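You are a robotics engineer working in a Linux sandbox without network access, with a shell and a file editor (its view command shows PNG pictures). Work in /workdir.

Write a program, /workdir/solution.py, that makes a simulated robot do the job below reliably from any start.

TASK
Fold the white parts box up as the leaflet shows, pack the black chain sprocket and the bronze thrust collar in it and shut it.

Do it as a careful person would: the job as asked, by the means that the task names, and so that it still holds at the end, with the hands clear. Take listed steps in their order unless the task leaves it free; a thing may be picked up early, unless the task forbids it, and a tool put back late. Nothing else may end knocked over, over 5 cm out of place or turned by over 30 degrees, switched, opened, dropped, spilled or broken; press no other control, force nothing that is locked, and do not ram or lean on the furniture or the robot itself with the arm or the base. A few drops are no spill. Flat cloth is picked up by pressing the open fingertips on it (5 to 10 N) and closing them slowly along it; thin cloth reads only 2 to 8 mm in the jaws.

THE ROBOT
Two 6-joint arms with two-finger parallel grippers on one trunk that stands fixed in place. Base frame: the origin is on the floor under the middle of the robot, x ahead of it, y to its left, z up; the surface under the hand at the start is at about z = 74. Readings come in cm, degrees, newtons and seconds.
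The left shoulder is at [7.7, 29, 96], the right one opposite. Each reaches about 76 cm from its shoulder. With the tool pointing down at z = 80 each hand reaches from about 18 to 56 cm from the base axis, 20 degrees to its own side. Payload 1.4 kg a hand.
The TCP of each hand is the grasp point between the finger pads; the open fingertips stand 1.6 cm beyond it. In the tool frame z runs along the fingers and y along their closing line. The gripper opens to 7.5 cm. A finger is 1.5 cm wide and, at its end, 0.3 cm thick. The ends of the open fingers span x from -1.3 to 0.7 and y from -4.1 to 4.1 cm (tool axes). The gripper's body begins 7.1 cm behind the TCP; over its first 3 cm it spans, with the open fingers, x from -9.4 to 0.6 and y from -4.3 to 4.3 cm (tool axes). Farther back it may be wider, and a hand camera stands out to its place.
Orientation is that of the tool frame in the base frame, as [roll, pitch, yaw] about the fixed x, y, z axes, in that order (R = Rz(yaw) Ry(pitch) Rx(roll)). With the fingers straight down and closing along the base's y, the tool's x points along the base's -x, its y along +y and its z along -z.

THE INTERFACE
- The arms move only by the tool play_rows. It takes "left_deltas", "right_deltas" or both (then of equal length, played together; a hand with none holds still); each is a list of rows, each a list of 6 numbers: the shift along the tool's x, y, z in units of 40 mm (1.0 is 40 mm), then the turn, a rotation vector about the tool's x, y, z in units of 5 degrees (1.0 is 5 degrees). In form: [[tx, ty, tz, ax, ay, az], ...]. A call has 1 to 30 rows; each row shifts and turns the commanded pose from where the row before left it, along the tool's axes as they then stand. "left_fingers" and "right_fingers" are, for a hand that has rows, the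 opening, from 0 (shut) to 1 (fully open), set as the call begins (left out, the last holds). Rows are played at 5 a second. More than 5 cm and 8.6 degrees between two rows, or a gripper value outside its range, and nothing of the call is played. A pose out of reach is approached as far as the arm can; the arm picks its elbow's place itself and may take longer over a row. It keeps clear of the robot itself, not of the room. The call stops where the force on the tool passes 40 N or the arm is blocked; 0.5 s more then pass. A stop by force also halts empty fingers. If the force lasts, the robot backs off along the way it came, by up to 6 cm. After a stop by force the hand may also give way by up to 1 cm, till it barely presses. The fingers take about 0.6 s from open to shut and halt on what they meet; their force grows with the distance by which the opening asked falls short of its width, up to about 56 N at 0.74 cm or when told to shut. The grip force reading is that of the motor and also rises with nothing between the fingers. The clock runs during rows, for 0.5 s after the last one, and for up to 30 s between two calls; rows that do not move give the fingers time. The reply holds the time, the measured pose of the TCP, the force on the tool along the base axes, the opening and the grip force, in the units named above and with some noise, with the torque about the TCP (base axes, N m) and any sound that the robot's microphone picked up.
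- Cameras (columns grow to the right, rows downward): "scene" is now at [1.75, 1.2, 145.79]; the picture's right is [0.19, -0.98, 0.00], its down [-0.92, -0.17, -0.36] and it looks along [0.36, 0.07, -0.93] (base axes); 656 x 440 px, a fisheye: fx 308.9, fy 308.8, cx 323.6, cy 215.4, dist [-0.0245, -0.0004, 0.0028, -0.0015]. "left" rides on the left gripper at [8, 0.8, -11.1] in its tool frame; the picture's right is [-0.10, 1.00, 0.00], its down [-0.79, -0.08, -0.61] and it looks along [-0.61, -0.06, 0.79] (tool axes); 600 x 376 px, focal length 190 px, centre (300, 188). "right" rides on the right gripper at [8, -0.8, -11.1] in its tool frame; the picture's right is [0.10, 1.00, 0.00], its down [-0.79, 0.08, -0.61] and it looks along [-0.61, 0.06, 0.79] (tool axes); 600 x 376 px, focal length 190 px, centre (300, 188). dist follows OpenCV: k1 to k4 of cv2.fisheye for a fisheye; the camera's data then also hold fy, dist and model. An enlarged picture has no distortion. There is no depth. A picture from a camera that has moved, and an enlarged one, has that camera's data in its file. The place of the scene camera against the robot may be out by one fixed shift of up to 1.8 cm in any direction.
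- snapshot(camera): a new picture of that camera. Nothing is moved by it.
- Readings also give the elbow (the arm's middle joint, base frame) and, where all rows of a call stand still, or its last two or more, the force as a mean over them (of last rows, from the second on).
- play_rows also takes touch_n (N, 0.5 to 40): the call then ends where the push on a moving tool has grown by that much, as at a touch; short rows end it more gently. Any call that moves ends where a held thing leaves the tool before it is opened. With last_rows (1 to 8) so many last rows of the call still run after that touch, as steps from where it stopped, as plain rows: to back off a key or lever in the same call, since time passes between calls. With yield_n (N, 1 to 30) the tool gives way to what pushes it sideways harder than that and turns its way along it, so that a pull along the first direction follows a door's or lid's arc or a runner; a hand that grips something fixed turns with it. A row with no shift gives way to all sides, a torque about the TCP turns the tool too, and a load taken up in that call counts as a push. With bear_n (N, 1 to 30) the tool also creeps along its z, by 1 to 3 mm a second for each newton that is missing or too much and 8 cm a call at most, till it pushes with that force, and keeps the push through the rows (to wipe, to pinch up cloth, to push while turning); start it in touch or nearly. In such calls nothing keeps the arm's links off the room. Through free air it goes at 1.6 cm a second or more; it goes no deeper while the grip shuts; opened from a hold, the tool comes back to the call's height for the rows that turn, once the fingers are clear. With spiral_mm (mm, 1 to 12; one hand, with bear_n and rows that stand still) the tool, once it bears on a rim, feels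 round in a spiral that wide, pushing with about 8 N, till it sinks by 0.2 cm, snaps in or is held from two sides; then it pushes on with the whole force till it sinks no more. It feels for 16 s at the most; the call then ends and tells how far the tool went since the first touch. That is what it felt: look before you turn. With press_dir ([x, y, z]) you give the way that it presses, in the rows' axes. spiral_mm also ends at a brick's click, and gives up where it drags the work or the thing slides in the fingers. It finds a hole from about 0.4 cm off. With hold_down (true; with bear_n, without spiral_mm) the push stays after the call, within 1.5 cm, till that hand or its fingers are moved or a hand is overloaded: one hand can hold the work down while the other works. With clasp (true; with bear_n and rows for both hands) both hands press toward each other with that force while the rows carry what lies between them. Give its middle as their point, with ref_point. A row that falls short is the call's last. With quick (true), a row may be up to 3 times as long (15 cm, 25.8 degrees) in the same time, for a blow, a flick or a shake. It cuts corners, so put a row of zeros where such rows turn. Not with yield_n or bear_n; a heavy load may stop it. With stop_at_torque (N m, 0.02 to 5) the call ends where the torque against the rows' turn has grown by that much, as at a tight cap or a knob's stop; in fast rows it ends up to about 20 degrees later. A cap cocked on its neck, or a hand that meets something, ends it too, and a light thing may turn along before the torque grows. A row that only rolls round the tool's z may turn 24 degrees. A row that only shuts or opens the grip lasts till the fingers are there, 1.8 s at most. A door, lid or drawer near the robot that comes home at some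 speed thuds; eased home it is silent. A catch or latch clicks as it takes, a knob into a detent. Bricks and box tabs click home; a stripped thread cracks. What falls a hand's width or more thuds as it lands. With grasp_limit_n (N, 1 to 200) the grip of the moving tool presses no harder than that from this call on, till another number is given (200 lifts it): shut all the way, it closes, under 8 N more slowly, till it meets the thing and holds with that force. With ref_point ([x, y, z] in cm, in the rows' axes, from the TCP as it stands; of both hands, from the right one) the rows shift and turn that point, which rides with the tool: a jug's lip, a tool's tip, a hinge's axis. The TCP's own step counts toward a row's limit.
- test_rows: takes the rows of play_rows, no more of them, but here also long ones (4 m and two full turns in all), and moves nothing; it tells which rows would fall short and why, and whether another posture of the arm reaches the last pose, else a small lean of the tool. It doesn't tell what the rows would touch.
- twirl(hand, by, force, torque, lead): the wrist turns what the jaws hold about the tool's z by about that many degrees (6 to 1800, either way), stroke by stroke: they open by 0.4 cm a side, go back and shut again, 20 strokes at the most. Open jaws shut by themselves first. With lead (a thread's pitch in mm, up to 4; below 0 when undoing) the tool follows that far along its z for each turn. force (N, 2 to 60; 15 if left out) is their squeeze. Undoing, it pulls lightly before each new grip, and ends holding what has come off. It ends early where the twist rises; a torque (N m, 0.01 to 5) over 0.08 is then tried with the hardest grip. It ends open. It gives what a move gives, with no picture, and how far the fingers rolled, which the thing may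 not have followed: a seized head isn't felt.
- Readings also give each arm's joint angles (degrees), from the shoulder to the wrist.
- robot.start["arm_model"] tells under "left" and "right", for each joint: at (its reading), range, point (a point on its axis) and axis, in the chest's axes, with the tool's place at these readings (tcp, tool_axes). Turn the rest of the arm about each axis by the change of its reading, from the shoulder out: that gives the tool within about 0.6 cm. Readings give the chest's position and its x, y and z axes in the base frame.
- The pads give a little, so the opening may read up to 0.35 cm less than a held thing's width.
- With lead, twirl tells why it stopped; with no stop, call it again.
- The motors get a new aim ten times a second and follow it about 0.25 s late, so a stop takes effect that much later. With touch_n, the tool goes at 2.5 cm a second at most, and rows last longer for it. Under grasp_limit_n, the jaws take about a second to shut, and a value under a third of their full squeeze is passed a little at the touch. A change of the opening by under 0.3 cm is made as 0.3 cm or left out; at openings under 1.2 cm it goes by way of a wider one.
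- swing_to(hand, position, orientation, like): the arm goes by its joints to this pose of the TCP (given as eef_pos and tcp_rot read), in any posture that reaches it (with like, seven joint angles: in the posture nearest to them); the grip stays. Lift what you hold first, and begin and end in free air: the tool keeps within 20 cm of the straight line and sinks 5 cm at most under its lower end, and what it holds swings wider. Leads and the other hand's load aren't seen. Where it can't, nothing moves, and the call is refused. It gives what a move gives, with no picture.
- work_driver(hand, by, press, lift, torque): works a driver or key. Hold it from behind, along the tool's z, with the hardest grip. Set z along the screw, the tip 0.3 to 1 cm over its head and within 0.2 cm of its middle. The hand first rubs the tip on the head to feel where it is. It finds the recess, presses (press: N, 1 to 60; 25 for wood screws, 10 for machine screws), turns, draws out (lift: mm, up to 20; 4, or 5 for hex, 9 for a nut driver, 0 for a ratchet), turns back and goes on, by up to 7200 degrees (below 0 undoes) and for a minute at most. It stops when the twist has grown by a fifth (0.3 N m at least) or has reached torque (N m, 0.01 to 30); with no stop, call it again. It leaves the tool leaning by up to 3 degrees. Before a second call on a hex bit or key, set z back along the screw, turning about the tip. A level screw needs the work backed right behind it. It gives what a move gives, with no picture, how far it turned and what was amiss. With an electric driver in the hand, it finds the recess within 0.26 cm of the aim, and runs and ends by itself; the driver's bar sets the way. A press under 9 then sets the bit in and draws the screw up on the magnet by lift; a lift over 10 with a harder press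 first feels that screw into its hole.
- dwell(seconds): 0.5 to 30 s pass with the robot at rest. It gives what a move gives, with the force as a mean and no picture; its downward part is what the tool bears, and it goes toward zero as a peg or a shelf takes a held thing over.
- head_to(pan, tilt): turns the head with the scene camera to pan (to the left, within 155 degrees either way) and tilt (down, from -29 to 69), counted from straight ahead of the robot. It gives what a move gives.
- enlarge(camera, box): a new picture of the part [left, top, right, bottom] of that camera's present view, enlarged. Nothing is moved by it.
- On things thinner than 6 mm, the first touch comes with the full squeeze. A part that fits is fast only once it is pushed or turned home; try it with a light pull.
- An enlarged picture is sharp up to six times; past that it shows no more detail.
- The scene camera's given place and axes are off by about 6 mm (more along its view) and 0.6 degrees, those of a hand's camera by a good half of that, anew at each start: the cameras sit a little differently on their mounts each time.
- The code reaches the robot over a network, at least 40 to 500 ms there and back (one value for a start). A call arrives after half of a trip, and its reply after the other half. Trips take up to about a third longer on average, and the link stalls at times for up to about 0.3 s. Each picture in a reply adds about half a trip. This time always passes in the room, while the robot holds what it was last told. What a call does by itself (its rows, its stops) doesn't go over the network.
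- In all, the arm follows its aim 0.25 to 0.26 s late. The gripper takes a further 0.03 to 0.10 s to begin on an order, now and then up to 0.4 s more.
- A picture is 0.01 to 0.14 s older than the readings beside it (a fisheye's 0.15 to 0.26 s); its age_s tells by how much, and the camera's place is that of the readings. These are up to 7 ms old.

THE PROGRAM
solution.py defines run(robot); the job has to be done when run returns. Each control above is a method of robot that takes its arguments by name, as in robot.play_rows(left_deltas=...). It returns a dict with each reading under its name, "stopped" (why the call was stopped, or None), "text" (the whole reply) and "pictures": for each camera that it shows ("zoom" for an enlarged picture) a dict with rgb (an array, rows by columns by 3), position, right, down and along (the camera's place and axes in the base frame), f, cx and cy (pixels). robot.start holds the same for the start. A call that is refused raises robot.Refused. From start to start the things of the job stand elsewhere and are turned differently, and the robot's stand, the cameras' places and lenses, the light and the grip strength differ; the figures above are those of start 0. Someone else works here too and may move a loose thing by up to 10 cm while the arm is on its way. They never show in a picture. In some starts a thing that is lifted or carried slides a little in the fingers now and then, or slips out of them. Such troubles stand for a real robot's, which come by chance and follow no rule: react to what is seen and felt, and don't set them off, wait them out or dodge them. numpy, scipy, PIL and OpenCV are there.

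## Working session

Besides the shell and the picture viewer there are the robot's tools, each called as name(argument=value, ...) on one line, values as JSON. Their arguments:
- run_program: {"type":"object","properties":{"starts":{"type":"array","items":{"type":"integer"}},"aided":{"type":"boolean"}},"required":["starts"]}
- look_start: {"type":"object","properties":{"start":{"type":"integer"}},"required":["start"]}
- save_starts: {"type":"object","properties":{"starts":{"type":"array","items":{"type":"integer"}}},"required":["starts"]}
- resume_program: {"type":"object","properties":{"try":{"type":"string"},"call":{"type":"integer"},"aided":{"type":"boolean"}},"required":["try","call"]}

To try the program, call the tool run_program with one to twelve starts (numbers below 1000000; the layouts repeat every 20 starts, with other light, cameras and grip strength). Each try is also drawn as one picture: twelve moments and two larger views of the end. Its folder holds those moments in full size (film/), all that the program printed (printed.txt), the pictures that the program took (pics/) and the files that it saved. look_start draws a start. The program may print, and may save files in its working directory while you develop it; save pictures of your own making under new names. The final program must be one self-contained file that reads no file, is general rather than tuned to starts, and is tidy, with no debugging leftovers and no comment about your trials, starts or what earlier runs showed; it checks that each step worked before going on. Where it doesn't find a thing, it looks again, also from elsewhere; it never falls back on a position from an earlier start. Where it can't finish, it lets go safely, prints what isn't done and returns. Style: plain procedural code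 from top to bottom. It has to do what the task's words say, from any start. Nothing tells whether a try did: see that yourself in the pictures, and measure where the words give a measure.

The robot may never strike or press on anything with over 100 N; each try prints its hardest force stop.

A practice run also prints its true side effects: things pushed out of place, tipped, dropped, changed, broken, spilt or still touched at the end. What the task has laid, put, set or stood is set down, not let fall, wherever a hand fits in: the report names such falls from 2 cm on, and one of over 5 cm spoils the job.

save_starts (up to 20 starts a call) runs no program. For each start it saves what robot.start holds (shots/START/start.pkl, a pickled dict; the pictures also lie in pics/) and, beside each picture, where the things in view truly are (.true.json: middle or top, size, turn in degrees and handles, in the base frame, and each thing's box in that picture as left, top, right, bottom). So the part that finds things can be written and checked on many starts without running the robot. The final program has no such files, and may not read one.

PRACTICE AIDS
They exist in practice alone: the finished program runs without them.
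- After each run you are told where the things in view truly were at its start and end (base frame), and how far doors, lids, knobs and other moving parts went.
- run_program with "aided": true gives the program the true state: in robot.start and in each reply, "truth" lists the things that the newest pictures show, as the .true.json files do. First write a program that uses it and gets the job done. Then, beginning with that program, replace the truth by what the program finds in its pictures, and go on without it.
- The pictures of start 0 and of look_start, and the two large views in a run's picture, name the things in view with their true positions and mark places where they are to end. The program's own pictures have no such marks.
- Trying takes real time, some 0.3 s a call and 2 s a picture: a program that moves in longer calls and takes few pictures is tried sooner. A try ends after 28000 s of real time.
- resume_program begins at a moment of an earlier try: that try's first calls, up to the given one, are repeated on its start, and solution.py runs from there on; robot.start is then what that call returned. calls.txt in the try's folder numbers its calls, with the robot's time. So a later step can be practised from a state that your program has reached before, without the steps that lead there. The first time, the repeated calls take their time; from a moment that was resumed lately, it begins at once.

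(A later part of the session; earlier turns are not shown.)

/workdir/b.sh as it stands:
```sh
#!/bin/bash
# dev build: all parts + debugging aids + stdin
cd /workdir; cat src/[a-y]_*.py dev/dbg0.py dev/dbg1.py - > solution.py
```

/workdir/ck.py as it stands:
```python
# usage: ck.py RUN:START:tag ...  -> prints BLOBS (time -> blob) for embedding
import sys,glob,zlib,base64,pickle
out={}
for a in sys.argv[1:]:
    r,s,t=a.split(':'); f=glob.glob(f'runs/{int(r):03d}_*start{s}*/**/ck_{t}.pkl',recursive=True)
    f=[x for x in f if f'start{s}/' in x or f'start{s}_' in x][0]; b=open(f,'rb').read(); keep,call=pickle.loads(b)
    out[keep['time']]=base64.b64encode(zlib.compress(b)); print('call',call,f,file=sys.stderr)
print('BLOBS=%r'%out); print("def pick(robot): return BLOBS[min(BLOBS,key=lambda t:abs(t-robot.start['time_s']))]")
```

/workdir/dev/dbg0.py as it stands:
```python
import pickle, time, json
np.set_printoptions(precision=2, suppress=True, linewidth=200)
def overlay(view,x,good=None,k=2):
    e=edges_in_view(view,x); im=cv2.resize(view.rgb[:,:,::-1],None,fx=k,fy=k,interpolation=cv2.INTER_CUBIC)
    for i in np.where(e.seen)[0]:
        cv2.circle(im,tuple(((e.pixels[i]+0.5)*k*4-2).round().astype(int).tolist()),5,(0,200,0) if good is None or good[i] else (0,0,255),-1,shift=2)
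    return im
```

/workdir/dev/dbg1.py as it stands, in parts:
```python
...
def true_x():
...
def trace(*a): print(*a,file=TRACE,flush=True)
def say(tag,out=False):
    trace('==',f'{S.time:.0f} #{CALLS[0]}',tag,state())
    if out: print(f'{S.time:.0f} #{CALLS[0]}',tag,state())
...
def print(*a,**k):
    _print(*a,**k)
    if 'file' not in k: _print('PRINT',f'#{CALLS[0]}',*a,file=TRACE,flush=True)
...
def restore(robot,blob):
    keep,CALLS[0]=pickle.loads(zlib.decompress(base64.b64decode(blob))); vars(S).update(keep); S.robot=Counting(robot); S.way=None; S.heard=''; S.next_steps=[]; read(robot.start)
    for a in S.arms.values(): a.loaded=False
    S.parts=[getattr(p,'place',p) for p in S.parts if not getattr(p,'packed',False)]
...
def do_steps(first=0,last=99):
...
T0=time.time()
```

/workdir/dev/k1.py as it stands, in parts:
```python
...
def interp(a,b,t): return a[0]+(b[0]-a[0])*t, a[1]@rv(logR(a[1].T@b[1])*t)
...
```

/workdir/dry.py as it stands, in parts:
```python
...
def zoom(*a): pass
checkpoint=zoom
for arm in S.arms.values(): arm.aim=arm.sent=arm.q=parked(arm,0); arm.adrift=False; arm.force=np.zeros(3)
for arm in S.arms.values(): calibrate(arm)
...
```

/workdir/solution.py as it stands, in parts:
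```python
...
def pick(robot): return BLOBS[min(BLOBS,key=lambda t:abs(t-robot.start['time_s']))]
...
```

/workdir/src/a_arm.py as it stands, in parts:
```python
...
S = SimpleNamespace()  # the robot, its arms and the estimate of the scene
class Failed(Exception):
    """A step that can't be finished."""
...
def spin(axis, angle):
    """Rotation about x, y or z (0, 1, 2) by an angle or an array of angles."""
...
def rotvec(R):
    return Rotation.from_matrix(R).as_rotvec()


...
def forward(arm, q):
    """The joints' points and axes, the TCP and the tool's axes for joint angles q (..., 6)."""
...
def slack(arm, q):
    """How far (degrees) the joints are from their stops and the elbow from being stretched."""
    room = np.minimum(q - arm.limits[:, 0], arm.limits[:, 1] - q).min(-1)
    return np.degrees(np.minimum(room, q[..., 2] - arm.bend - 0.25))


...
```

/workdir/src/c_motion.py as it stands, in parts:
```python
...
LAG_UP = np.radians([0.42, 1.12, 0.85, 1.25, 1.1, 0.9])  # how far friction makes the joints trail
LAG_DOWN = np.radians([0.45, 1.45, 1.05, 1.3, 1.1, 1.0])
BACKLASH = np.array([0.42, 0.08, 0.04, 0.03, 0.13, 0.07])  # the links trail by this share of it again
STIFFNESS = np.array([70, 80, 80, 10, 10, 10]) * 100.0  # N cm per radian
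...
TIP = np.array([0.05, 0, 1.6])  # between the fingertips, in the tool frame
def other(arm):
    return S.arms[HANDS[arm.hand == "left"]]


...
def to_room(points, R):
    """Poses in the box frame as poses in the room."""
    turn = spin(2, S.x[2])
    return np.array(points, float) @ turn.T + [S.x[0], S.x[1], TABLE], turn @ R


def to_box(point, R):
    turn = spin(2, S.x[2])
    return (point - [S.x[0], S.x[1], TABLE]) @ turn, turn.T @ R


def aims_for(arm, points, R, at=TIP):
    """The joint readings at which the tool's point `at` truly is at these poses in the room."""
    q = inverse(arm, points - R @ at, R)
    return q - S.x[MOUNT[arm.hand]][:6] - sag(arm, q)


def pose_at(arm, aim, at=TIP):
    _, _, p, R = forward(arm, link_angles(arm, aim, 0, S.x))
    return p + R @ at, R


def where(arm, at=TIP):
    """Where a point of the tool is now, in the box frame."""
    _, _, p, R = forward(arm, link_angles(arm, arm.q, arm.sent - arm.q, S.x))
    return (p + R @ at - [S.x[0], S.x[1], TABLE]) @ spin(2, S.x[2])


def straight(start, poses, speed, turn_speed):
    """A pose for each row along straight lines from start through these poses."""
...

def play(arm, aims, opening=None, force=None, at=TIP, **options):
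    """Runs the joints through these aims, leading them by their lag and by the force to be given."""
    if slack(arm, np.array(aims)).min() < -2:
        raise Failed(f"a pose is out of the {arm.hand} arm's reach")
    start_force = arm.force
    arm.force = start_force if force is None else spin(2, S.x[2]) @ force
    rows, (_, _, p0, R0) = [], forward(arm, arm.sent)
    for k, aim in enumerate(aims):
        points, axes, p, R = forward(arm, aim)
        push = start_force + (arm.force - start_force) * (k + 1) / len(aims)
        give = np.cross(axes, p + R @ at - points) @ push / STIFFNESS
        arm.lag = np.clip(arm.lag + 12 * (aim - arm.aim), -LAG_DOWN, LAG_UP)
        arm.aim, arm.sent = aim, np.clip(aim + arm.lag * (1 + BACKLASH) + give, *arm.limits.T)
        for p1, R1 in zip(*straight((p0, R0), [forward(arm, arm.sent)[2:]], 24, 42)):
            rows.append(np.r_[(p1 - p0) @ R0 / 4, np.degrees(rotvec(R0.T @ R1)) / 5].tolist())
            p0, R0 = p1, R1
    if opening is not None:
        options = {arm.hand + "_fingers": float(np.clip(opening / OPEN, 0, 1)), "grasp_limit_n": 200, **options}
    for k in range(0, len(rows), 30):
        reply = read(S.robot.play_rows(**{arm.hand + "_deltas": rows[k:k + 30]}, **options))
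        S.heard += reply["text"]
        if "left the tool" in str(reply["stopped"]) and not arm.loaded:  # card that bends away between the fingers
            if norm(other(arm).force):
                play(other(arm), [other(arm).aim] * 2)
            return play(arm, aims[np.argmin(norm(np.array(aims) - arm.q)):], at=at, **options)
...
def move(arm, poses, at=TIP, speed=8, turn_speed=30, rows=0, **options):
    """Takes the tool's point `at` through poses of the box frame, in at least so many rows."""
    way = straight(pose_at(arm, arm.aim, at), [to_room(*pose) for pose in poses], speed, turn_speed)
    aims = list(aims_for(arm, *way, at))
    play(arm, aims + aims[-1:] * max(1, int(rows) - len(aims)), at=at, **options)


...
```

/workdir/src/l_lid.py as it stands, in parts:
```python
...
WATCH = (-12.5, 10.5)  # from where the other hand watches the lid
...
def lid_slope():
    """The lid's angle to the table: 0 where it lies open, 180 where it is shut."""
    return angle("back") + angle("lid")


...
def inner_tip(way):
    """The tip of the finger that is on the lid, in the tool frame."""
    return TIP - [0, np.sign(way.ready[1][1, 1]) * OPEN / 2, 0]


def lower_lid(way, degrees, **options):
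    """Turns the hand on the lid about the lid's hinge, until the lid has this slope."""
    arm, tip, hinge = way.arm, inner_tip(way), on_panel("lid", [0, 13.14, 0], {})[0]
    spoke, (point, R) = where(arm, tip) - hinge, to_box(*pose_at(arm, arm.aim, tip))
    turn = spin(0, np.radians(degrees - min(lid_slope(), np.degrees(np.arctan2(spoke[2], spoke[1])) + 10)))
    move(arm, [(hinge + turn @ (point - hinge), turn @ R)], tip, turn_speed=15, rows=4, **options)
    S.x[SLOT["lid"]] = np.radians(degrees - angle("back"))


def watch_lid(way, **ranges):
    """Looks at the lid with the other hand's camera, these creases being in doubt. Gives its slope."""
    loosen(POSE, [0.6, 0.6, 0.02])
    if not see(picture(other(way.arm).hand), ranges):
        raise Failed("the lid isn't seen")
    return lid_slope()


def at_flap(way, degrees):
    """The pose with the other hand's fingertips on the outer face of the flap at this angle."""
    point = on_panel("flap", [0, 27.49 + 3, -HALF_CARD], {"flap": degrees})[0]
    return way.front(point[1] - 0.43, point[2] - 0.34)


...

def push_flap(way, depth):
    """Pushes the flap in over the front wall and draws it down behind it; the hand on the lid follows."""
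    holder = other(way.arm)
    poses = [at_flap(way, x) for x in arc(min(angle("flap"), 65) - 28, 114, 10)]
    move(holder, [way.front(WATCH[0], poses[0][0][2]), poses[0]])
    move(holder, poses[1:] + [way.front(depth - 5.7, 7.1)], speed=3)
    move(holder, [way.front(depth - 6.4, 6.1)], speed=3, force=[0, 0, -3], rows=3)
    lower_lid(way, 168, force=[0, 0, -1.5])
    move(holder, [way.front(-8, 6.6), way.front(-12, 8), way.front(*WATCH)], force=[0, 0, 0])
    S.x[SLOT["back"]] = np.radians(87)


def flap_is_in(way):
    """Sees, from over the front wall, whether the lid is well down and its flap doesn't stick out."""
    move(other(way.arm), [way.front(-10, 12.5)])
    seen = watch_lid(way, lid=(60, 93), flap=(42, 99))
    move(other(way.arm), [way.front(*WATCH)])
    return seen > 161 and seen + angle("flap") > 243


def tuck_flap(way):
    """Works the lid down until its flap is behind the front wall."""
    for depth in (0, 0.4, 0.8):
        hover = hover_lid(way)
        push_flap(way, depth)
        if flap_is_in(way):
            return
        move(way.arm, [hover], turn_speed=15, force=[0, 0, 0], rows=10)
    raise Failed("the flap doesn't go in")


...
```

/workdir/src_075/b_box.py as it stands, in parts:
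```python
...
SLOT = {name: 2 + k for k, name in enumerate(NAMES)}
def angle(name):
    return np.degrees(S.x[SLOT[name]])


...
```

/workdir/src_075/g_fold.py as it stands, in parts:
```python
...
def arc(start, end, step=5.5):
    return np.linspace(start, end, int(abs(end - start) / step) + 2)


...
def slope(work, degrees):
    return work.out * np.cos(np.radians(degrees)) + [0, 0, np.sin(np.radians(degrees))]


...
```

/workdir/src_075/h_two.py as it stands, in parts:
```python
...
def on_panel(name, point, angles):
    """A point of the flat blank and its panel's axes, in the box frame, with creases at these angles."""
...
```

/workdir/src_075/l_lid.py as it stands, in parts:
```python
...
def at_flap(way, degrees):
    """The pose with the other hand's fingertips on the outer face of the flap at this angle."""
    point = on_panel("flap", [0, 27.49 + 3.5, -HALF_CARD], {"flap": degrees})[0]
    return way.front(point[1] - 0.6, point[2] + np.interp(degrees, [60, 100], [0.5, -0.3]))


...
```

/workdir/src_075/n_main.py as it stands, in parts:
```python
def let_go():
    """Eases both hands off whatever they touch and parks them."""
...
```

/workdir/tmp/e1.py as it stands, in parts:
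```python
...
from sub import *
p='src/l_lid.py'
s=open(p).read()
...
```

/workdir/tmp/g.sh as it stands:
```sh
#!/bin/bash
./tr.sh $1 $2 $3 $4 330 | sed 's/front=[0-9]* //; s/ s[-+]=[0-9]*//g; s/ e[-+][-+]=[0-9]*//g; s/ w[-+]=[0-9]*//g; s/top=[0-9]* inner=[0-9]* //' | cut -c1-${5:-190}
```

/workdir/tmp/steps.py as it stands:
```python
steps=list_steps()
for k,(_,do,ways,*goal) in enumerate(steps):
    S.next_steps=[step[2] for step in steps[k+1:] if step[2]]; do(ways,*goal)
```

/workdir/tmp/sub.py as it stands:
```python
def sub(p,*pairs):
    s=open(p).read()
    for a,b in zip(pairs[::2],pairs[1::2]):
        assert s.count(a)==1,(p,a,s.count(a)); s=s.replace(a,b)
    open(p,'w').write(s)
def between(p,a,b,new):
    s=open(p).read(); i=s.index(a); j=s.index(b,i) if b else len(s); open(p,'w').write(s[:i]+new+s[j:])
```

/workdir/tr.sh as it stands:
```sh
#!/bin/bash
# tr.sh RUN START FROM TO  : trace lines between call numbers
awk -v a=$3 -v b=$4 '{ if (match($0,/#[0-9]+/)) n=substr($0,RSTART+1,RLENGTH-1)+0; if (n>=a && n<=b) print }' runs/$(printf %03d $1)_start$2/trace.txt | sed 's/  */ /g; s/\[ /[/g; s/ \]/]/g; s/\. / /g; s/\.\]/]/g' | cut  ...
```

```bash
cd /workdir; export OMP_NUM_THREADS=1; cat > tmp/e2.py <<'EOF'
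import sys; sys.path.insert(0,'tmp')
from sub import *
between('src/c_motion.py','def play(arm','    if opening is not None:','''def rows_for(arm, aims, force=None, at=TIP):
    """The rows that run the joints through these aims, leading them by their lag and by the force to be given."""
    if slack(arm, np.array(aims)).min() < -2:
        raise Failed(f"a pose is out of the {arm.hand} arm's reach")
    start_force = arm.force
    arm.force = start_force if force is None else spin(2, S.x[2]) @ force
    rows, (_, _, p0, R0) = [], forward(arm, arm.sent)
    for k, aim in enumerate(aims):
        points, axes, p, R = forward(arm, aim)
        push = start_force + (arm.force - start_force) * (k + 1) / len(aims)
        give = np.cross(axes, p + R @ at - points) @ push / STIFFNESS
        arm.lag = np.clip(arm.lag + 12 * (aim - arm.aim), -LAG_DOWN, LAG_UP)
        arm.aim, arm.sent = aim, np.clip(aim + arm.lag * (1 + BACKLASH) + give, *arm.limits.T)
        for p1, R1 in zip(*straight((p0, R0), [forward(arm, arm.sent)[2:]], 24, 42)):
            rows.append(np.r_[(p1 - p0) @ R0 / 4, np.degrees(rotvec(R0.T @ R1)) / 5].tolist())
            p0, R0 = p1, R1
    return rows


def play(arm, aims, opening=None, force=None, at=TIP, **options):
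    """Runs an arm through these aims and checks that it gets there."""
    start_force, rows = arm.force, rows_for(arm, aims, force, at)
''')
p='src/l_lid.py'
between(p,'def lower_lid','def watch_lid','''def lower_lid(way, degrees, rows=6, **options):
    """Turns the hand on the lid about the lid's hinge, until the lid has this slope."""
    arm, tip, hinge = way.arm, inner_tip(way), on_panel("lid", [0, 13.14, 0], {})[0]
    spoke, (point, R) = where(arm, tip) - hinge, to_box(*pose_at(arm, arm.aim, tip))
    start = min(lid_slope(), np.degrees(np.arctan2(spoke[2], spoke[1])) + 10)
    turns = spin(0, np.radians(degrees - start) * np.arange(1, rows + 1) / rows)
    play(arm, aims_for(arm, *to_room(hinge + turns @ (point - hinge), turns @ R), tip), at=tip, **options)
    S.x[SLOT["lid"]] = np.radians(degrees - angle("back"))


''')
between(p,'def push_flap','def flap_is_in','''def push_flap(way, depth):
    """Pushes the flap in over the front wall and holds it so while both hands go down with the lid."""
    holder = other(way.arm)
    poses = [at_flap(way, x) for x in arc(min(angle("flap"), 65) - 28, 112 + 20 * depth, 10)]
    move(holder, [way.front(WATCH[0], poses[0][0][2]), poses[0]])
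    move(holder, poses[1:], speed=3)
    descent = [to_room(*way.front(depth + np.interp(height, [6.3, 7.2], [-6.2, -5.7]), height))
               for height in np.linspace(poses[-1][0][2], 6.3, 12)]
    rows = rows_for(holder, aims_for(holder, *map(np.array, zip(*descent))))
    lower_lid(way, 166, len(rows), force=[0, 0, -2.5], **{holder.hand + "_deltas": rows})
    move(holder, [way.front(-8, 6.6)], speed=3)
    lower_lid(way, 169, force=[0, 0, -1])
    move(holder, [way.front(-12, 8), way.front(*WATCH)])
    S.x[SLOT["back"]] = np.radians(87)


''')
sub(p,'27.49 + 3, -HALF','27.49 + 2.8, -HALF','(0, 0.4, 0.8)','(0, 0.3, 0.6)')
EOF
python3 tmp/e2.py; python3 dry.py 5 | tail -8; cat > tmp/run_lid.py <<'EOF'
_push_flap=push_flap
def push_flap(way,depth):
    if depth>MAXDEPTH: raise Failed('test stop')
    _push_flap(way,depth)
def run(robot):
    try:
        restore(robot,pick(robot)); do_steps(13)
    except Failed as e: print('FAILED',e)
    say('end',True); print('real',round(time.time()-T0))
EOF
(python3 ck.py 76:25:13 76:19:13 76:30:13 76:18:13 76:11:13 76:27:13 2>/dev/null; echo "RETRY=False; AIDED=False; MAXDEPTH=0.1"; cat tmp/run_lid.py) | ./b.sh
```

```text
488s 206 roll_front  r cpu 0.1
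560s 237 fold_flap ('wing', 1) l cpu 0.1
  carry l to [38.  3.] 0.0
638s 271 fold_flap ('wing', -1) l cpu 0.6
679s 289 fold_flap flap l cpu 0.0
746s 325 pack  r cpu 0.1
  TIGHT swing_lid 8 l arms/room/joint/table [ 8.8  3.1 28.2  4.8] {('ear', -1, 1): -0.1}
  TIGHT push_flap 5 r arms/room/joint/table [ 7.1  7.1 27.3  9.6] {'flap': -0.7}
Traceback (most recent call last):
  File "/workdir/dry.py", line 82, in <module>
    exec(sys.argv[2] if len(sys.argv)>2 else open('tmp/steps.py').read())
    ~~~~^^^^^^^^^^^^^^^^^^^^^^^^^^^^^^^^^^^^^^^^^^^^^^^^^^^^^^^^^^^^^^^^^
  File "<string>", line 3, in <module>
  File "/workdir/dry.py", line 47, in g
    t=time.time(); r=f(*a,**k)
                     ~^^^^^^^^
  File "SRC", line 1688, in shut_lid
  File "SRC", line 1649, in tuck_flap
  File "SRC", line 1629, in push_flap
  File "SRC", line 315, in rows_for
AttributeError: 'types.SimpleNamespace' object has no attribute 'lag'
```

resume_program(try="076_start25", call=486, aided=true)

```text
start 25: the program ran to its end; ended at 1111 s after 37 calls; force stops 0; side effects: order box back is still touched; order box lid is still touched; picture: runs/078_start25/film.png
truly, at the start (base frame, cm): white parts box middle [38.7, 28.9, 74.1], turned 0.0 degrees; black chain sprocket middle [41.0, 1.5, 74.8], turned -163.0 degrees; white parts box inside top [38.7, 29.0, 74.3], turned 0.0 degrees; bronze thrust collar middle [30.7, -0.3, 74.8], turned 179.0 degrees; white parts box left side middle [28.3, 28.9, 74.1], turned to -0.0 degrees (shut 90.0, open 0.0); white parts box left back ear middle [28.3, 39.1, 74.1], turned to 0.0 degrees (shut 90.0, open 0.0); white parts box back wall middle [38.7, 39.3, 74.1], turned to -0.0 degrees (shut 90.0, open 0.0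); white parts box left front ear middle [28.3, 18.6, 74.1], turned to -0.0 degrees (shut 90.0, open 0.0); white parts box left lid wing middle [29.4, 49.5, 74.1], turned to 0.0 degrees (shut 90.0, open 0.0); white parts box front wall middle [38.7, 18.4, 74.1], turned to -0.0 degrees (shut 90.0, open 0.0); white parts box lid middle [38.7, 49.2, 74.1], turned to 0.0 degrees (shut 90.0, open 0.0); white parts box wall top middle [38.6, 15.3, 74.1], turned to -0.0 degrees (shut 90.0, open 0.0); white parts box right side middle [49.1, 28.8, 74.1], turned to -0.0 degrees (shut 90.0, open 0.0); white parts box right back ear middle [49.1, 39.1, 74.1], turned to 0.0 degrees (shut 90.0, open 0.0); white parts box inner wall middle [38.6, 12.3, 74.1], turned to -0.0 degrees (shut 90.0, open 0.0); white parts box right front ear middle [49.1, 18.6, 74.1], turned to -0.0 degrees (shut 90.0, open 0.0)
truly, at the end (base frame, cm): white parts box middle [38.9, 2.1, 74.1], turned 2.0 degrees; black chain sprocket middle [36.2, 0.9, 75.1], turned -123.0 degrees; white parts box inside top [38.9, 2.3, 74.3], turned 2.0 degrees; bronze thrust collar middle [41.7, -1.0, 75.1], turned -141.0 degrees; white parts box left back ear middle [33.9, 9.3, 76.9], turned to 89.3 degrees (shut 90.0, open 0.0); white parts box back wall middle [38.6, 10.0, 76.9], turned to 84.9 degrees (shut 90.0, open 0.0); white parts box lid middle [38.9, 3.9, 82.9], turned to 67.7 degrees (shut 90.0, open 0.0); white parts box left lid wing middle [31.8, 2.4, 81.2], turned to 92.7 degrees (shut 90.0, open 0.0); white parts box lid flap middle [39.2, -4.4, 85.1], turned to 56.8 degrees (shut 90.0, open 0.0); white parts box wall top middle [39.2, -5.3, 79.7], turned to 88.6 degrees (shut 90.0, open 0.0);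 white parts box right back ear middle [43.4, 9.6, 76.9], turned to 89.2 degrees (shut 90.0, open 0.0); white parts box left side middle [31.3, 1.8, 76.9], turned to 89.7 degrees (shut 90.0, open 0.0); white parts box front wall middle [39.2, -5.6, 76.9], turned to 89.5 degrees (shut 90.0, open 0.0); white parts box inner wall middle [39.2, -4.9, 76.9], turned to 90.7 degrees (shut 90.0, open 0.0); white parts box right lid wing middle [46.0, 2.9, 81.2], turned to 93.5 degrees (shut 90.0, open 0.0); white parts box right side middle [46.6, 2.4, 76.9], turned to 89.2 degrees (shut 90.0, open 0.0)
truly, parts that move: white parts box left side turns from 90 (shut) to 0 (open) degrees: -0 at the start, -0 to 90 on the way, 89.7 at the end; white parts box left back ear turns from 90 (shut) to 0 (open) degrees: 0 at the start, 0 to 90.1 on the way, 89.3 at the end; white parts box back wall turns from 90 (shut) to 0 (open) degrees: -0 at the start, -0 to 90.5 on the way, 84.9 at the end; white parts box left front ear turns from 90 (shut) to 0 (open) degrees: -0 at the start, -0 to -0 on the way, -0 at the end; white parts box left lid wing turns from 90 (shut) to 0 (open) degrees: 0 at the start, 0 to 93.1 on the way, 92.7 at the end; white parts box front wall turns from 90 (shut) to 0 (open) degrees: -0 at the start, -0 to 90.5 on the way, 89.5 at the end; white parts box lid turns from 90 (shut) to 0 (open) degrees: 0 at the start, 0 to 82.3 on the way, 67.7 at the end; white parts box wall top turns from 90 (shut) to 0 (open) degrees: -0 at the start, -0 to 88.6 on the way, 88.6 at the end
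FAILED test stop
1110 #523 end front=90 top=89 inner=91 back=85 lid=68 flap=57 s-=90 w-=93 e-+=89 s+=89 w+=94 e++=89 B[38.9, 2.1, 74.1],2,0
real 165
```

```bash
cd /workdir; bash tmp/g.sh 78 25 508 562 175
```

```text
#508 swing_lid:8 l [-1.2 5 6.6] d [0 0.4 0] F [1 1 3] op 7.49 g 0 back=90 lid=58 flap=56 B[38.7, 1.9, 74.1],2,0
#509 swing_lid:10 r [-1.2 -7.1 6.9] d [-0.3 -0 -0.3] F [0 -1 -4] op 0.00 g 43 back=90 lid=58 flap=56 B[38.7, 1.9, 74.1],2,0
#510 swing_lid:11 r [-1.2 -12.5 10.5] d [-0.1 -0.1 -0.2] F [-0 1 -3] op 0.00 g 43 back=90 lid=58 flap=56 B[38.7, 1.9, 74.1],2,0
== 1085 #510 swing_lid lid l back=90 lid=58 flap=56 B[38.7, 1.9, 74.1],2,0
 look 3 #511 r ok=True 77/0.65 dpose [1.7 -2.1] -2.8 {'front': -2.7, 'top': -13.6, 'inner': 9.8, 'flap': -3.2} 0.5s back=90 lid=58 flap=56 B[38.7, 1.9, 74.1],2,0
 look 4 #512 r ok=True 97/0.80 dpose [1.7 -2.4] -2.8 {'front': -2.5, 'top': -13.7, 'inner': 9.9, 'back': -2.7, 'lid': 2.6, 'flap': -2.8} 0.2s back=90 lid=58 flap=56 B[38.7, 1.
#513 push_flap:4 r [-1.2 -7.5 13.3] d [-0.1 0.2 0.1] F [-5 -2 1] op 0.00 g 43 back=90 lid=58 flap=56 B[38.7, 1.8, 74.1],2,0
#514 push_flap:5 r [-1.2 -5.4 10.1] d [0 -0.7 0.2] F [-4 -4 2] op 0.00 g 43 back=84 lid=67 flap=93 B[38.7, 1.8, 74.1],2,0
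#515 lower_lid:6 l [-1.5 1.8 7.4] d [0.3 0.3 1.1] F [-8 11 13] op 7.49 g 0 back=90 lid=70 flap=90 B[38.8, 2.2, 74.1],2,0
#516 push_flap:10 r [-1.2 -8 6.6] d [-0.1 -0.4 -0.3] F [3 1 -2] op 0.00 g 43 back=89 lid=81 flap=57 B[38.9, 2.1, 74.1],2,0
#517 lower_lid:6 l [-1.5 1.7 7.1] d [0.1 -0 0.2] F [-3 3 2] op 7.49 g 0 back=90 lid=82 flap=57 B[38.9, 2.1, 74.1],2,0
#518 push_flap:12 r [-1.2 -12.5 10.5] d [0.1 -0.3 -0.1] F [-0 -0 -2] op 0.00 g 43 back=90 lid=82 flap=57 B[38.9, 2.1, 74.1],2,0
#519 flap_is_in:2 r [-1.2 -10 12.5] d [-0.1 0 -0.3] F [1 -1 -3] op 0.00 g 43 back=90 lid=82 flap=57 B[38.9, 2.1, 74.1],2,0
 look 5 #520 r ok=True 76/0.67 dpose [1.6 -2.4] -3.1 {'front': -2.5, 'top': -13.7, 'inner': 9.9, 'back': -3.6, 'lid': 5.6, 'flap': -2.3, 'w-': 2.0} 3.7s back=90 lid=82 flap=57
#521 flap_is_in:4 r [-1.2 -12.5 10.5] d [0.1 -0.4 -0.2] F [-1 -0 1] op 0.00 g 43 back=90 lid=82 flap=57 B[38.9, 2.1, 74.1],2,0
#522 tuck_flap:7 l [-1.7 5.4 6.6] d [-0.1 0.2 -0.1] F [1 0 2] op 7.49 g 0 back=85 lid=68 flap=57 B[38.9, 2.1, 74.1],2,0
 look 6 #523 r ok=True 77/0.66 dpose [1.8 -2] -3.2 {'front': -2.3, 'top': -13.7, 'inner': 9.8, 'flap': -2.1, 'w-': 2.0} 0.4s back=85 lid=68 flap=57 B[38.9, 2.1, 74.1],2,0
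PRINT #523 FAILED test stop
== 1110 #523 end back=85 lid=68 flap=57 B[38.9, 2.1, 74.1],2,0
PRINT #523 1110 #523 end back=85 lid=68 flap=57 B[38.9, 2.1, 74.1],2,0
PRINT #523 real 165
```

```bash
cd /workdir; export OMP_NUM_THREADS=1; sed -i 's/arm.adrift=False; arm.force=np.zeros(3)$/arm.adrift=False; arm.force=np.zeros(3); arm.lag=np.zeros(6)/' dry.py; cat > tmp/run_lid2.py <<'EOF'
def geo():
    x=true_x(); old=S.x; S.x=np.r_[old[:3],x[3:]]
    a=on_panel('flap',[0,27.49,0],{})[0]; b=on_panel('flap',[0,32.2,0],{})[0]; S.x=old
    return f'hinge {a[1:].round(2)} tip {b[1:].round(2)}'
def both(way):
    h=other(way.arm); trace('    pusher',(where(h)[1:]+[.43,.34]).round(2),'aim',(to_box(*pose_at(h,h.aim))[0][1:]+[.43,.34]).round(2),(h.felt@spin(2,S.x[2])).round(),geo())
def push_flap(way, depth):
    if depth>0.1: raise Failed('test stop')
    holder = other(way.arm)
    poses = [at_flap(way, x) for x in arc(min(angle("flap"), 65) - 28, 112 + 20 * depth, 10)]
    move(holder, [way.front(WATCH[0], poses[0][0][2]), poses[0]])
    move(holder, poses[1:], speed=3); both(way)
    heights=np.linspace(poses[-1][0][2], 6.3, 13)[1:]; s0=lid_slope()
    for k in range(6):
        descent = [to_room(*way.front(depth + np.interp(height, [6.3, 7.2], [-6.2, -5.7]), height)) for height in heights[2*k:2*k+2]]
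        rows = rows_for(holder, aims_for(holder, *map(np.array, zip(*descent))))
        lower_lid(way, s0+(166-s0)*(k+1)/6, len(rows), force=[0, 0, -2.5*(k+1)/6], **{holder.hand + "_deltas": rows}); both(way)
        if k in (1,3): zoom((0,-5,8),70)
    raise Failed('test stop')
def run(robot):
    try:
        restore(robot,pick(robot)); do_steps(13)
    except Failed as e: print('FAILED',e)
EOF
(python3 ck.py 76:25:13 2>/dev/null; echo "RETRY=False; AIDED=False; MAXDEPTH=0.1"; cat tmp/run_lid2.py) | ./b.sh
```

```text
(no output)
```

resume_program(try="076_start25", call=486, aided=true)

```text
start 25: the program ran to its end; ended at 1100 s after 37 calls; force stops 0; side effects: order box lid is still touched; order box flap is still touched; picture: runs/079_start25/film.png
truly, at the start (base frame, cm): white parts box middle [38.7, 28.9, 74.1], turned 0.0 degrees; black chain sprocket middle [41.0, 1.5, 74.8], turned -163.0 degrees; white parts box inside top [38.7, 29.0, 74.3], turned 0.0 degrees; bronze thrust collar middle [30.7, -0.3, 74.8], turned 179.0 degrees; white parts box left side middle [28.3, 28.9, 74.1], turned to -0.0 degrees (shut 90.0, open 0.0); white parts box left back ear middle [28.3, 39.1, 74.1], turned to 0.0 degrees (shut 90.0, open 0.0); white parts box back wall middle [38.7, 39.3, 74.1], turned to -0.0 degrees (shut 90.0, open 0.0); white parts box left front ear middle [28.3, 18.6, 74.1], turned to -0.0 degrees (shut 90.0, open 0.0); white parts box left lid wing middle [29.4, 49.5, 74.1], turned to 0.0 degrees (shut 90.0, open 0.0); white parts box front wall middle [38.7, 18.4, 74.1], turned to -0.0 degrees (shut 90.0, open 0.0); white parts box lid middle [38.7, 49.2, 74.1], turned to 0.0 degrees (shut 90.0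, open 0.0); white parts box wall top middle [38.6, 15.3, 74.1], turned to -0.0 degrees (shut 90.0, open 0.0); white parts box right side middle [49.1, 28.8, 74.1], turned to -0.0 degrees (shut 90.0, open 0.0); white parts box right back ear middle [49.1, 39.1, 74.1], turned to 0.0 degrees (shut 90.0, open 0.0); white parts box inner wall middle [38.6, 12.3, 74.1], turned to -0.0 degrees (shut 90.0, open 0.0); white parts box right front ear middle [49.1, 18.6, 74.1], turned to -0.0 degrees (shut 90.0, open 0.0)
truly, at the end (base frame, cm): white parts box middle [39.2, 2.1, 74.1], turned 2.0 degrees; black chain sprocket middle [36.4, 0.9, 75.1], turned -123.0 degrees; white parts box inside top [39.2, 2.3, 74.3], turned 2.0 degrees; bronze thrust collar middle [42.0, -1.0, 75.1], turned -141.0 degrees; white parts box wall top middle [39.5, -5.2, 79.7], turned to 88.6 degrees (shut 90.0, open 0.0); white parts box lid flap middle [39.4, -4.5, 82.1], turned to 91.2 degrees (shut 90.0, open 0.0); white parts box front wall middle [39.5, -5.5, 76.9], turned to 89.6 degrees (shut 90.0, open 0.0); white parts box inner wall middle [39.4, -4.8, 76.9], turned to 90.7 degrees (shut 90.0, open 0.0); white parts box lid middle [39.2, 3.0, 82.0], turned to 70.5 degrees (shut 90.0, open 0.0); white parts box left back ear middle [34.2, 9.3, 76.9], turned to 90.0 degrees (shut 90.0, open 0.0); white parts box back wall middle [38.9, 9.8, 76.9], turned to 90.5 degrees (shut 90.0, open 0.0); white parts box left lid wing middle [32.1, 1.7, 80.1], turned to 92.6 degrees (shut 90.0, open 0.0); white parts box right back ear middle [43.7, 9.6, 76.9], turned to 90.0 degrees (shut 90.0, open 0.0); white parts box left side middle [31.5, 1.9, 76.9], turned to 89.7 degrees (shut 90.0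, open 0.0); white parts box right lid wing middle [46.3, 2.2, 80.1], turned to 93.5 degrees (shut 90.0, open 0.0); white parts box right side middle [46.9, 2.4, 76.9], turned to 89.2 degrees (shut 90.0, open 0.0)
truly, parts that move: white parts box left side turns from 90 (shut) to 0 (open) degrees: -0 at the start, -0 to 90 on the way, 89.7 at the end; white parts box left back ear turns from 90 (shut) to 0 (open) degrees: 0 at the start, 0 to 90 on the way, 90 at the end; white parts box back wall turns from 90 (shut) to 0 (open) degrees: -0 at the start, -0 to 90.5 on the way, 90.5 at the end; white parts box left front ear turns from 90 (shut) to 0 (open) degrees: -0 at the start, -0 to -0 on the way, -0 at the end; white parts box left lid wing turns from 90 (shut) to 0 (open) degrees: 0 at the start, 0 to 93.1 on the way, 92.6 at the end; white parts box front wall turns from 90 (shut) to 0 (open) degrees: -0 at the start, -0 to 90.5 on the way, 89.6 at the end; white parts box lid turns from 90 (shut) to 0 (open) degrees: 0 at the start, 0 to 75.5 on the way, 70.5 at the end; white parts box wall top turns from 90 (shut) to 0 (open) degrees: -0 at the start, -0 to 88.6 on the way, 88.6 at the end
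FAILED test stop
```

```bash
cd /workdir; bash tmp/g.sh 79 25 514 562 175; ls runs/079_start25/pics | tail -8
```

```text
#514 push_flap:5 r [-1.2 -5.3 10.2] d [0 -0.7 0.2] F [-4 -5 2] op 0.00 g 43 back=84 lid=66 flap=93 B[38.8, 1.8, 74.1],2,0
 pusher [-5.57 10.78] aim [-4.9 10.56] [-4 -5 2] hinge [-4.34 12.61] tip [-6.45 8.4]
#515 lower_lid:6 l [-1.5 2.5 8.9] d [0.1 0.1 0.1] F [-0 1 -2] op 7.49 g 0 back=85 lid=68 flap=91 B[38.8, 1.8, 74.1],2,0
 pusher [-5.71 10.32] aim [-5.27 9.91] [-0 -1 4] hinge [-4.64 12.13] tip [-6.73 7.91]
#516 lower_lid:6 l [-1.5 2.4 8.6] d [0 0.1 0.1] F [1 1 -3] op 7.49 g 0 back=85 lid=71 flap=91 B[38.8, 1.9, 74.1],2,0
 pusher [-5.78 9.6] aim [-5.27 9.25] [1 -2 3] hinge [-5.03 11.41] tip [-6.87 7.08]
#519 lower_lid:6 l [-1.5 2.2 8.3] d [0 0.2 -0.1] F [-1 1 -3] op 7.49 g 0 back=86 lid=76 flap=85 B[38.8, 2.2, 74.1],2,0
 pusher [-5.82 9.01] aim [-5.27 8.6] [1 -1 4] hinge [-5.58 10.18] tip [-7.46 5.86]
#520 lower_lid:6 l [-1.4 2 8.1] d [0 0.3 0.2] F [-2 4 1] op 7.49 g 0 back=86 lid=76 flap=85 B[38.8, 2.2, 74.1],2,0
 pusher [-5.8 8.98] aim [-5.27 7.95] [0 -3 6] hinge [-5.58 10.18] tip [-7.47 5.87]
#522 lower_lid:6 l [-1.4 1.9 7.8] d [0 0.5 0.6] F [-5 9 7] op 7.49 g 0 back=86 lid=75 flap=85 B[38.8, 2.2, 74.1],2,0
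 pusher [-5.8 8.98] aim [-5.41 7.29] [-0 -4 8] hinge [-5.59 10.18] tip [-7.48 5.87]
#523 lower_lid:6 l [-1.4 1.8 7.5] d [0.5 0.2 1] F [-6 8 10] op 7.49 g 0 back=90 lid=70 flap=91 B[39.2, 2.1, 74.1],2,0
 pusher [-7.01 6.71] aim [-5.77 6.64] [-0 -4 4] hinge [-5.97 10.31] tip [-7.41 5.83]
PRINT #523 FAILED test stop
571_right.json
571_right.png
576_scene.json
576_scene.png
577_zoom.json
577_zoom.png
580_zoom.json
580_zoom.png
```

```bash
cd /workdir; python3 -c "
from PIL import Image
a=[Image.open(f'runs/079_start25/pics/{n}_zoom.png').convert('RGB') for n in (577,580)]
w,h=a[0].size; o=Image.new('RGB',(2*w,h)); [o.paste(x,(i*w,0)) for i,x in enumerate(a)]; o.thumbnail((1100,600)); o.save('tmp/a.png')"
```

```text
(no output)
```

View /workdir/tmp/a.png

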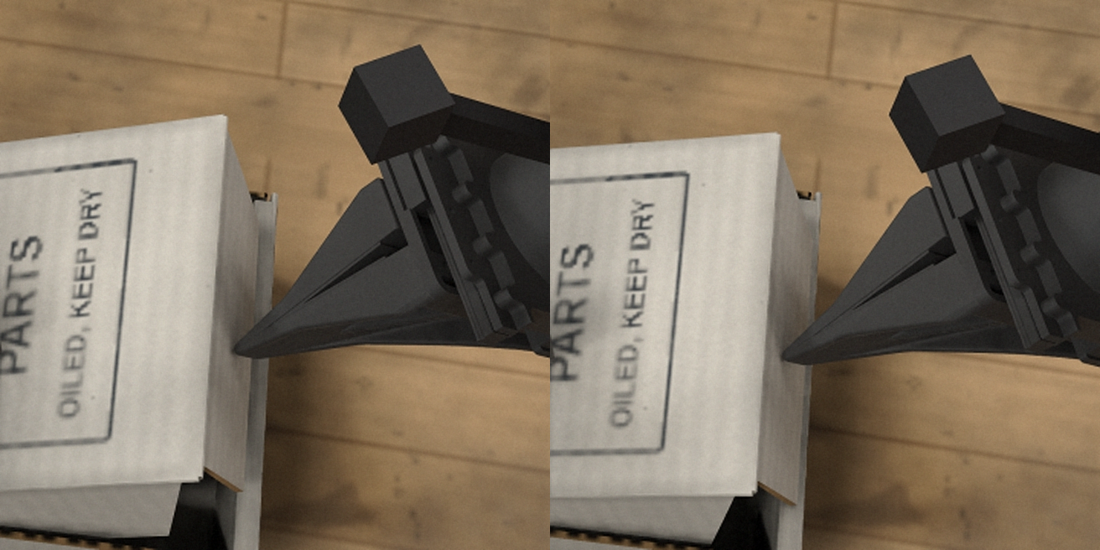

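```bash
cd /workdir; export OMP_NUM_THREADS=1; cat > tmp/e3.py <<'EOF'
import sys; sys.path.insert(0,'tmp')
from sub import *
p='src/l_lid.py'
between(p,'def push_flap','def flap_is_in','''def push_flap(way, depth):
    """Pushes the flap in over the front wall and holds it so while both hands go down with the lid."""
    holder = other(way.arm)
    poses = [at_flap(way, x) for x in arc(min(angle("flap"), 65) - 28, 122 + 16 * depth, 10)]
    move(holder, [way.front(WATCH[0], poses[0][0][2]), poses[0]])
    move(holder, poses[1:], speed=3)
    descent = [to_room(*way.front(depth + np.interp(height, [6, 6.7, 9], [-5.8, -5.3, -5.1]), height))
               for height in np.linspace(poses[-1][0][2], 6, 12)]
    rows = rows_for(holder, aims_for(holder, *map(np.array, zip(*descent))))
    lower_lid(way, 162, len(rows), force=[0, 0, -1], **{holder.hand + "_deltas": rows})
    lower_lid(way, 166, 4, force=[0, 0, -3])
    move(holder, [way.front(-8, 6.6)], speed=3)
    lower_lid(way, 168, 2, force=[0, 0, -1])
    move(holder, [way.front(-12, 8), way.front(*WATCH)])
    S.x[SLOT["back"]] = np.radians(87)


''')
sub(p,'27.49 + 2.8, -HALF','27.49 + 3.5, -HALF')
EOF
python3 tmp/e3.py; python3 dry.py 5 | tail -2; cat > tmp/run_lid.py <<'EOF'
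def geo():
    x=true_x(); old=S.x; S.x=np.r_[old[:3],x[3:]]
    a=on_panel('flap',[0,27.49,0],{})[0]; b=on_panel('flap',[0,32.2,0],{})[0]; S.x=old
    return f'hinge {a[1:].round(2)} tip {b[1:].round(2)}'
def both(way):
    h=other(way.arm); trace('    pusher',(where(h)[1:]+[.43,.34]).round(2),'aim',(to_box(*pose_at(h,h.aim))[0][1:]+[.43,.34]).round(2),(h.felt@spin(2,S.x[2])).round(),geo())
_lower_lid=lower_lid
def lower_lid(way,degrees,*a,**k):
    if degrees==162: both(way)
    _lower_lid(way,degrees,*a,**k)
    if 160<degrees<167: both(way)
_push_flap=push_flap
def push_flap(way,depth):
    if depth>MAXDEPTH: raise Failed('test stop')
    _push_flap(way,depth)
EOF
cat > tmp/run_lid_main.py <<'EOF'
def run(robot):
    try:
        restore(robot,pick(robot)); do_steps(13); let_go()
    except Failed as e: print('FAILED',e)
    say('end',True); print('real',round(time.time()-T0))
EOF
(python3 ck.py 76:25:13 76:19:13 76:30:13 76:18:13 76:11:13 76:27:13 2>/dev/null; echo "RETRY=False; AIDED=False; MAXDEPTH=0.1"; cat tmp/run_lid.py tmp/run_lid_main.py) | ./b.sh
```

```text
  TIGHT push_flap 11 r arms/room/joint/table [ 7.1  7.4 28.4  6.1] {'flap': -0.6}
836s 360 shut_lid lid l cpu 0.1
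```

resume_program(try="076_start25", call=486, aided=true)

```text
start 25: the program ran to its end; ended at 1118 s after 40 calls; force stops 0; side effects: none; picture: runs/080_start25/film.png
truly, at the start (base frame, cm): white parts box middle [38.7, 28.9, 74.1], turned 0.0 degrees; black chain sprocket middle [41.0, 1.5, 74.8], turned -163.0 degrees; white parts box inside top [38.7, 29.0, 74.3], turned 0.0 degrees; bronze thrust collar middle [30.7, -0.3, 74.8], turned 179.0 degrees; white parts box left side middle [28.3, 28.9, 74.1], turned to -0.0 degrees (shut 90.0, open 0.0); white parts box left back ear middle [28.3, 39.1, 74.1], turned to 0.0 degrees (shut 90.0, open 0.0); white parts box back wall middle [38.7, 39.3, 74.1], turned to -0.0 degrees (shut 90.0, open 0.0); white parts box left front ear middle [28.3, 18.6, 74.1], turned to -0.0 degrees (shut 90.0, open 0.0); white parts box left lid wing middle [29.4, 49.5, 74.1], turned to 0.0 degrees (shut 90.0, open 0.0); white parts box front wall middle [38.7, 18.4, 74.1], turned to -0.0 degrees (shut 90.0, open 0.0); white parts box lid middle [38.7, 49.2, 74.1], turned to 0.0 degrees (shut 90.0, open 0.0); white parts box wall top middle [38.6, 15.3, 74.1], turned to -0.0 degrees (shut 90.0, open 0.0); white parts box right side middle [49.1, 28.8, 74.1], turned to -0.0 degrees (shut 90.0, open 0.0); white parts box right back ear middle [49.1, 39.1, 74.1], turned to 0.0 degrees (shut 90.0, open 0.0); white parts box inner wall middle [38.6, 12.3, 74.1], turned to -0.0 degrees (shut 90.0, open 0.0); white parts box right front ear middle [49.1, 18.6, 74.1], turned to -0.0 degrees (shut 90.0, open 0.0)
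truly, at the end (base frame, cm): white parts box middle [38.8, 1.8, 74.1], turned 2.0 degrees; black chain sprocket middle [36.0, 0.7, 75.1], turned -122.0 degrees; white parts box inside top [38.8, 2.0, 74.3], turned 2.0 degrees; bronze thrust collar middle [41.5, -1.1, 75.1], turned -141.0 degrees; white parts box left back ear middle [33.7, 9.0, 76.9], turned to 89.5 degrees (shut 90.0, open 0.0); white parts box back wall middle [38.4, 9.6, 76.9], turned to 87.9 degrees (shut 90.0, open 0.0); white parts box lid middle [38.7, 2.5, 79.3], turned to 94.7 degrees (shut 90.0, open 0.0); white parts box wall top middle [39.0, -5.5, 79.7], turned to 88.6 degrees (shut 90.0, open 0.0); white parts box left lid wing middle [31.6, 2.0, 77.2], turned to 92.5 degrees (shut 90.0, open 0.0); white parts box right back ear middle [43.2, 9.3, 76.9], turned to 89.6 degrees (shut 90.0, open 0.0); white parts box left side middle [31.1, 1.5, 76.9], turned to 89.7 degrees (shut 90.0, open 0.0); white parts box front wall middle [39.1, -5.9, 76.9], turned to 89.5 degrees (shut 90.0, open 0.0); white parts box inner wall middle [39.0, -5.1, 76.9], turned to 90.6 degrees (shut 90.0, open 0.0); white parts box lid flap middle [39.0, -4.7, 76.7], turned to 85.1 degrees (shut 90.0, open 0.0); white parts box right lid wing middle [45.8, 2.6, 77.2], turned to 93.2 degrees (shut 90.0, open 0.0); white parts box right side middle [46.4, 2.1, 76.9], turned to 89.7 degrees (shut 90.0, open 0.0)
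truly, parts that move: white parts box left side turns from 90 (shut) to 0 (open) degrees: -0 at the start, -0 to 90 on the way, 89.7 at the end; white parts box left back ear turns from 90 (shut) to 0 (open) degrees: 0 at the start, 0 to 90 on the way, 89.5 at the end; white parts box back wall turns from 90 (shut) to 0 (open) degrees: -0 at the start, -0 to 90.5 on the way, 87.9 at the end; white parts box left front ear turns from 90 (shut) to 0 (open) degrees: -0 at the start, -0 to -0 on the way, -0 at the end; white parts box left lid wing turns from 90 (shut) to 0 (open) degrees: 0 at the start, 0 to 93.1 on the way, 92.5 at the end; white parts box front wall turns from 90 (shut) to 0 (open) degrees: -0 at the start, -0 to 90.5 on the way, 89.5 at the end; white parts box lid turns from 90 (shut) to 0 (open) degrees: 0 at the start, 0 to 94.7 on the way, 94.7 at the end; white parts box wall top turns from 90 (shut) to 0 (open) degrees: -0 at the start, -0 to 88.6 on the way, 88.6 at the end
FAILED the lid isn't seen
1117 #526 end front=90 top=89 inner=91 back=88 lid=95 flap=85 s-=90 w-=92 e-+=90 s+=90 w+=93 e++=90 B[38.8, 1.8, 74.1],2,0
real 172
```

```bash
cd /workdir; bash tmp/g.sh 80 25 514 562 175
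```

```text
#514 push_flap:5 r [-1.2 -4.9 9.3] d [0.1 -0.6 0.2] F [-5 -4 2] op 0.00 g 42 back=84 lid=67 flap=109 B[38.7, 1.8, 74.1],2,0
 pusher [-4.44 9.96] aim [-5.37 6.34] [-5 -4 2] hinge [-4.41 12.51] tip [-5.18 7.86]
#515 lower_lid:6 l [-1.6 2 7.8] d [0.1 0 0.3] F [-1 0 -2] op 7.49 g 0 back=86 lid=76 flap=108 B[38.8, 1.8, 74.1],2,0
 pusher [-5.67 6.72] aim [-5.37 6.34] [-0 -0 4] hinge [-5.65 9.97] tip [-5.59 5.26]
#516 lower_lid:6 l [-1.6 1.8 7.4] d [0.1 -0 0.4] F [-4 3 4] op 7.49 g 0 back=87 lid=81 flap=111 B[38.8, 1.8, 74.1],2,0
 pusher [-5.77 6.69] aim [-5.37 6.34] [-0 -0 4] hinge [-6.04 8.74] tip [-5.35 4.08]
#517 push_flap:11 r [-1.2 -8 6.6] d [-0.3 -0.2 -0.4] F [4 1 -2] op 0.00 g 42 back=87 lid=82 flap=93 B[38.8, 1.8, 74.1],2,0
#518 lower_lid:6 l [-1.5 1.7 7.2] d [0.1 -0 0.3] F [-4 2 2] op 7.49 g 0 back=87 lid=83 flap=93 B[38.8, 1.8, 74.1],2,0
#519 push_flap:13 r [-1.2 -12.5 10.5] d [0.1 -0.2 -0.2] F [0 1 -2] op 0.00 g 43 back=87 lid=83 flap=93 B[38.8, 1.8, 74.1],2,0
#520 flap_is_in:2 r [-1.2 -10 12.5] d [-0.2 0.1 -0.2] F [0 -1 -3] op 0.00 g 43 back=87 lid=83 flap=93 B[38.8, 1.8, 74.1],2,0
 look 5 #521 r ok=True 98/0.80 dpose [1.7 -2.2] -2.5 {'front': -2.2, 'top': -13.8, 'inner': 9.9, 'flap': -18.9, 'w-': 2.2} 2.0s back=87 lid=83 flap=93 B[38.8, 1.8, 74.1],2,0
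#522 flap_is_in:4 r [-1.2 -12.5 10.5] d [0.1 -0.3 -0.1] F [1 0 2] op 0.00 g 43 back=87 lid=84 flap=93 B[38.8, 1.8, 74.1],2,0
== 1106 #522 tuck_flap lid l back=87 lid=84 flap=93 B[38.8, 1.8, 74.1],2,0
#523 lower_lid:6 l [-1.5 1.4 6.1] d [0 -0.2 0.3] F [-4 4 2] op 7.49 g 0 back=88 lid=92 flap=88 B[38.8, 1.8, 74.1],2,0
#524 press_home:7 l [-1.4 1.3 6.1] d [-0.1 -0.2 0] F [-3 3 3] op 7.49 g 0 back=88 lid=95 flap=85 B[38.8, 1.8, 74.1],2,0
#525 press_home:8 l [-1.4 1.6 8.3] d [-0 0.1 -0.2] F [1 -1 -3] op 7.49 g 0 back=88 lid=95 flap=85 B[38.8, 1.8, 74.1],2,0
 look 6 #526 r ok=False 0/0.00 dpose [1.7 -2.2] -2.5 {'front': -2.2, 'top': -13.8, 'inner': 9.9, 'flap': 4.9, 'w-': 2.2, 's+': -2.0} 0.3s back=88 lid=95 flap=85 B[38.8, 1.8, 7
PRINT #526 FAILED the lid isn't seen
== 1117 #526 end back=88 lid=95 flap=85 B[38.8, 1.8, 74.1],2,0
PRINT #526 1117 #526 end back=88 lid=95 flap=85 B[38.8, 1.8, 74.1],2,0
PRINT #526 real 172
```

```bash
cd /workdir; export OMP_NUM_THREADS=1; cat tmp/ov.py; python3 tmp/ov.py 80 25:5 25:6
```

```text
# ov.py RUN START:LOOK ... : replays looks, montage of overlays (fit with the true creases if it fails)
import sys,json,pickle,glob,time
src=''.join(open(f).read() for f in sorted(glob.glob('src/[a-y]_*.py')))
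exec(compile(src,'SRC','exec')); exec(open('dev/dbg0.py').read())
ims=[]; cache={}
for a in sys.argv[2:]:
    s,k=map(int,a.split(':'))
    if s not in cache: cache[s]=pickle.load(open(f'runs/{int(sys.argv[1]):03d}_start{s}/log.pkl','rb'))
    S.arms,LOG,S.table_edge=cache[s]; v,x0,c0,cr,xt,ro=LOG[k]
    S.x,S.cov=x0.copy(),c0.copy(); S.x[PLAY]=0; forget(PLAY,np.radians([0.1,0.1,0.1,0.25,0.25,0.25])); loosen(CREASES,0.02*(S.x[CREASES]>0.1))
    b=match(v,cr,S.cov,ro); print(a,v.name,f'{b.good.sum()}/{b.share:.2f}',cr,np.degrees(b.x[3:17]).round(),'\n   true',np.degrees(xt[3:17]).round(),(b.x-xt)[:3])
    im=overlay(v,b.x,b.good,2); ims.append(cv2.resize(im,(900,564),interpolation=cv2.INTER_AREA))
if len(ims)%2: ims.append(ims[0]*0)
cv2.imwrite('tmp/a.png',np.vstack([np.hstack(ims[i:i+2]) for i in range(0,len(ims),2)]))
25:5 right 98/0.80 {'lid': (60, 93), 'flap': (42, 99)} [ 87.  75. 101.  87.  83.  74.  91.  95.  90.  90.  88.  92.  90.  90.] 
   true [90. 89. 91. 87. 83. 93. 90. 92. 90. 89. 89. 93. 90. 89.] [ 1.65 -2.16 -0.04]
25:6 right 47/0.38 {'lid': (69, 96)} [ 87.  75. 101.  87.  90.  90.  91.  95.  90.  90.  88.  92.  90.  90.] 
   true [90. 89. 91. 88. 95. 85. 90. 92. 90. 90. 90. 93. 90. 90.] [ 1.41 -2.31 -0.05]
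```

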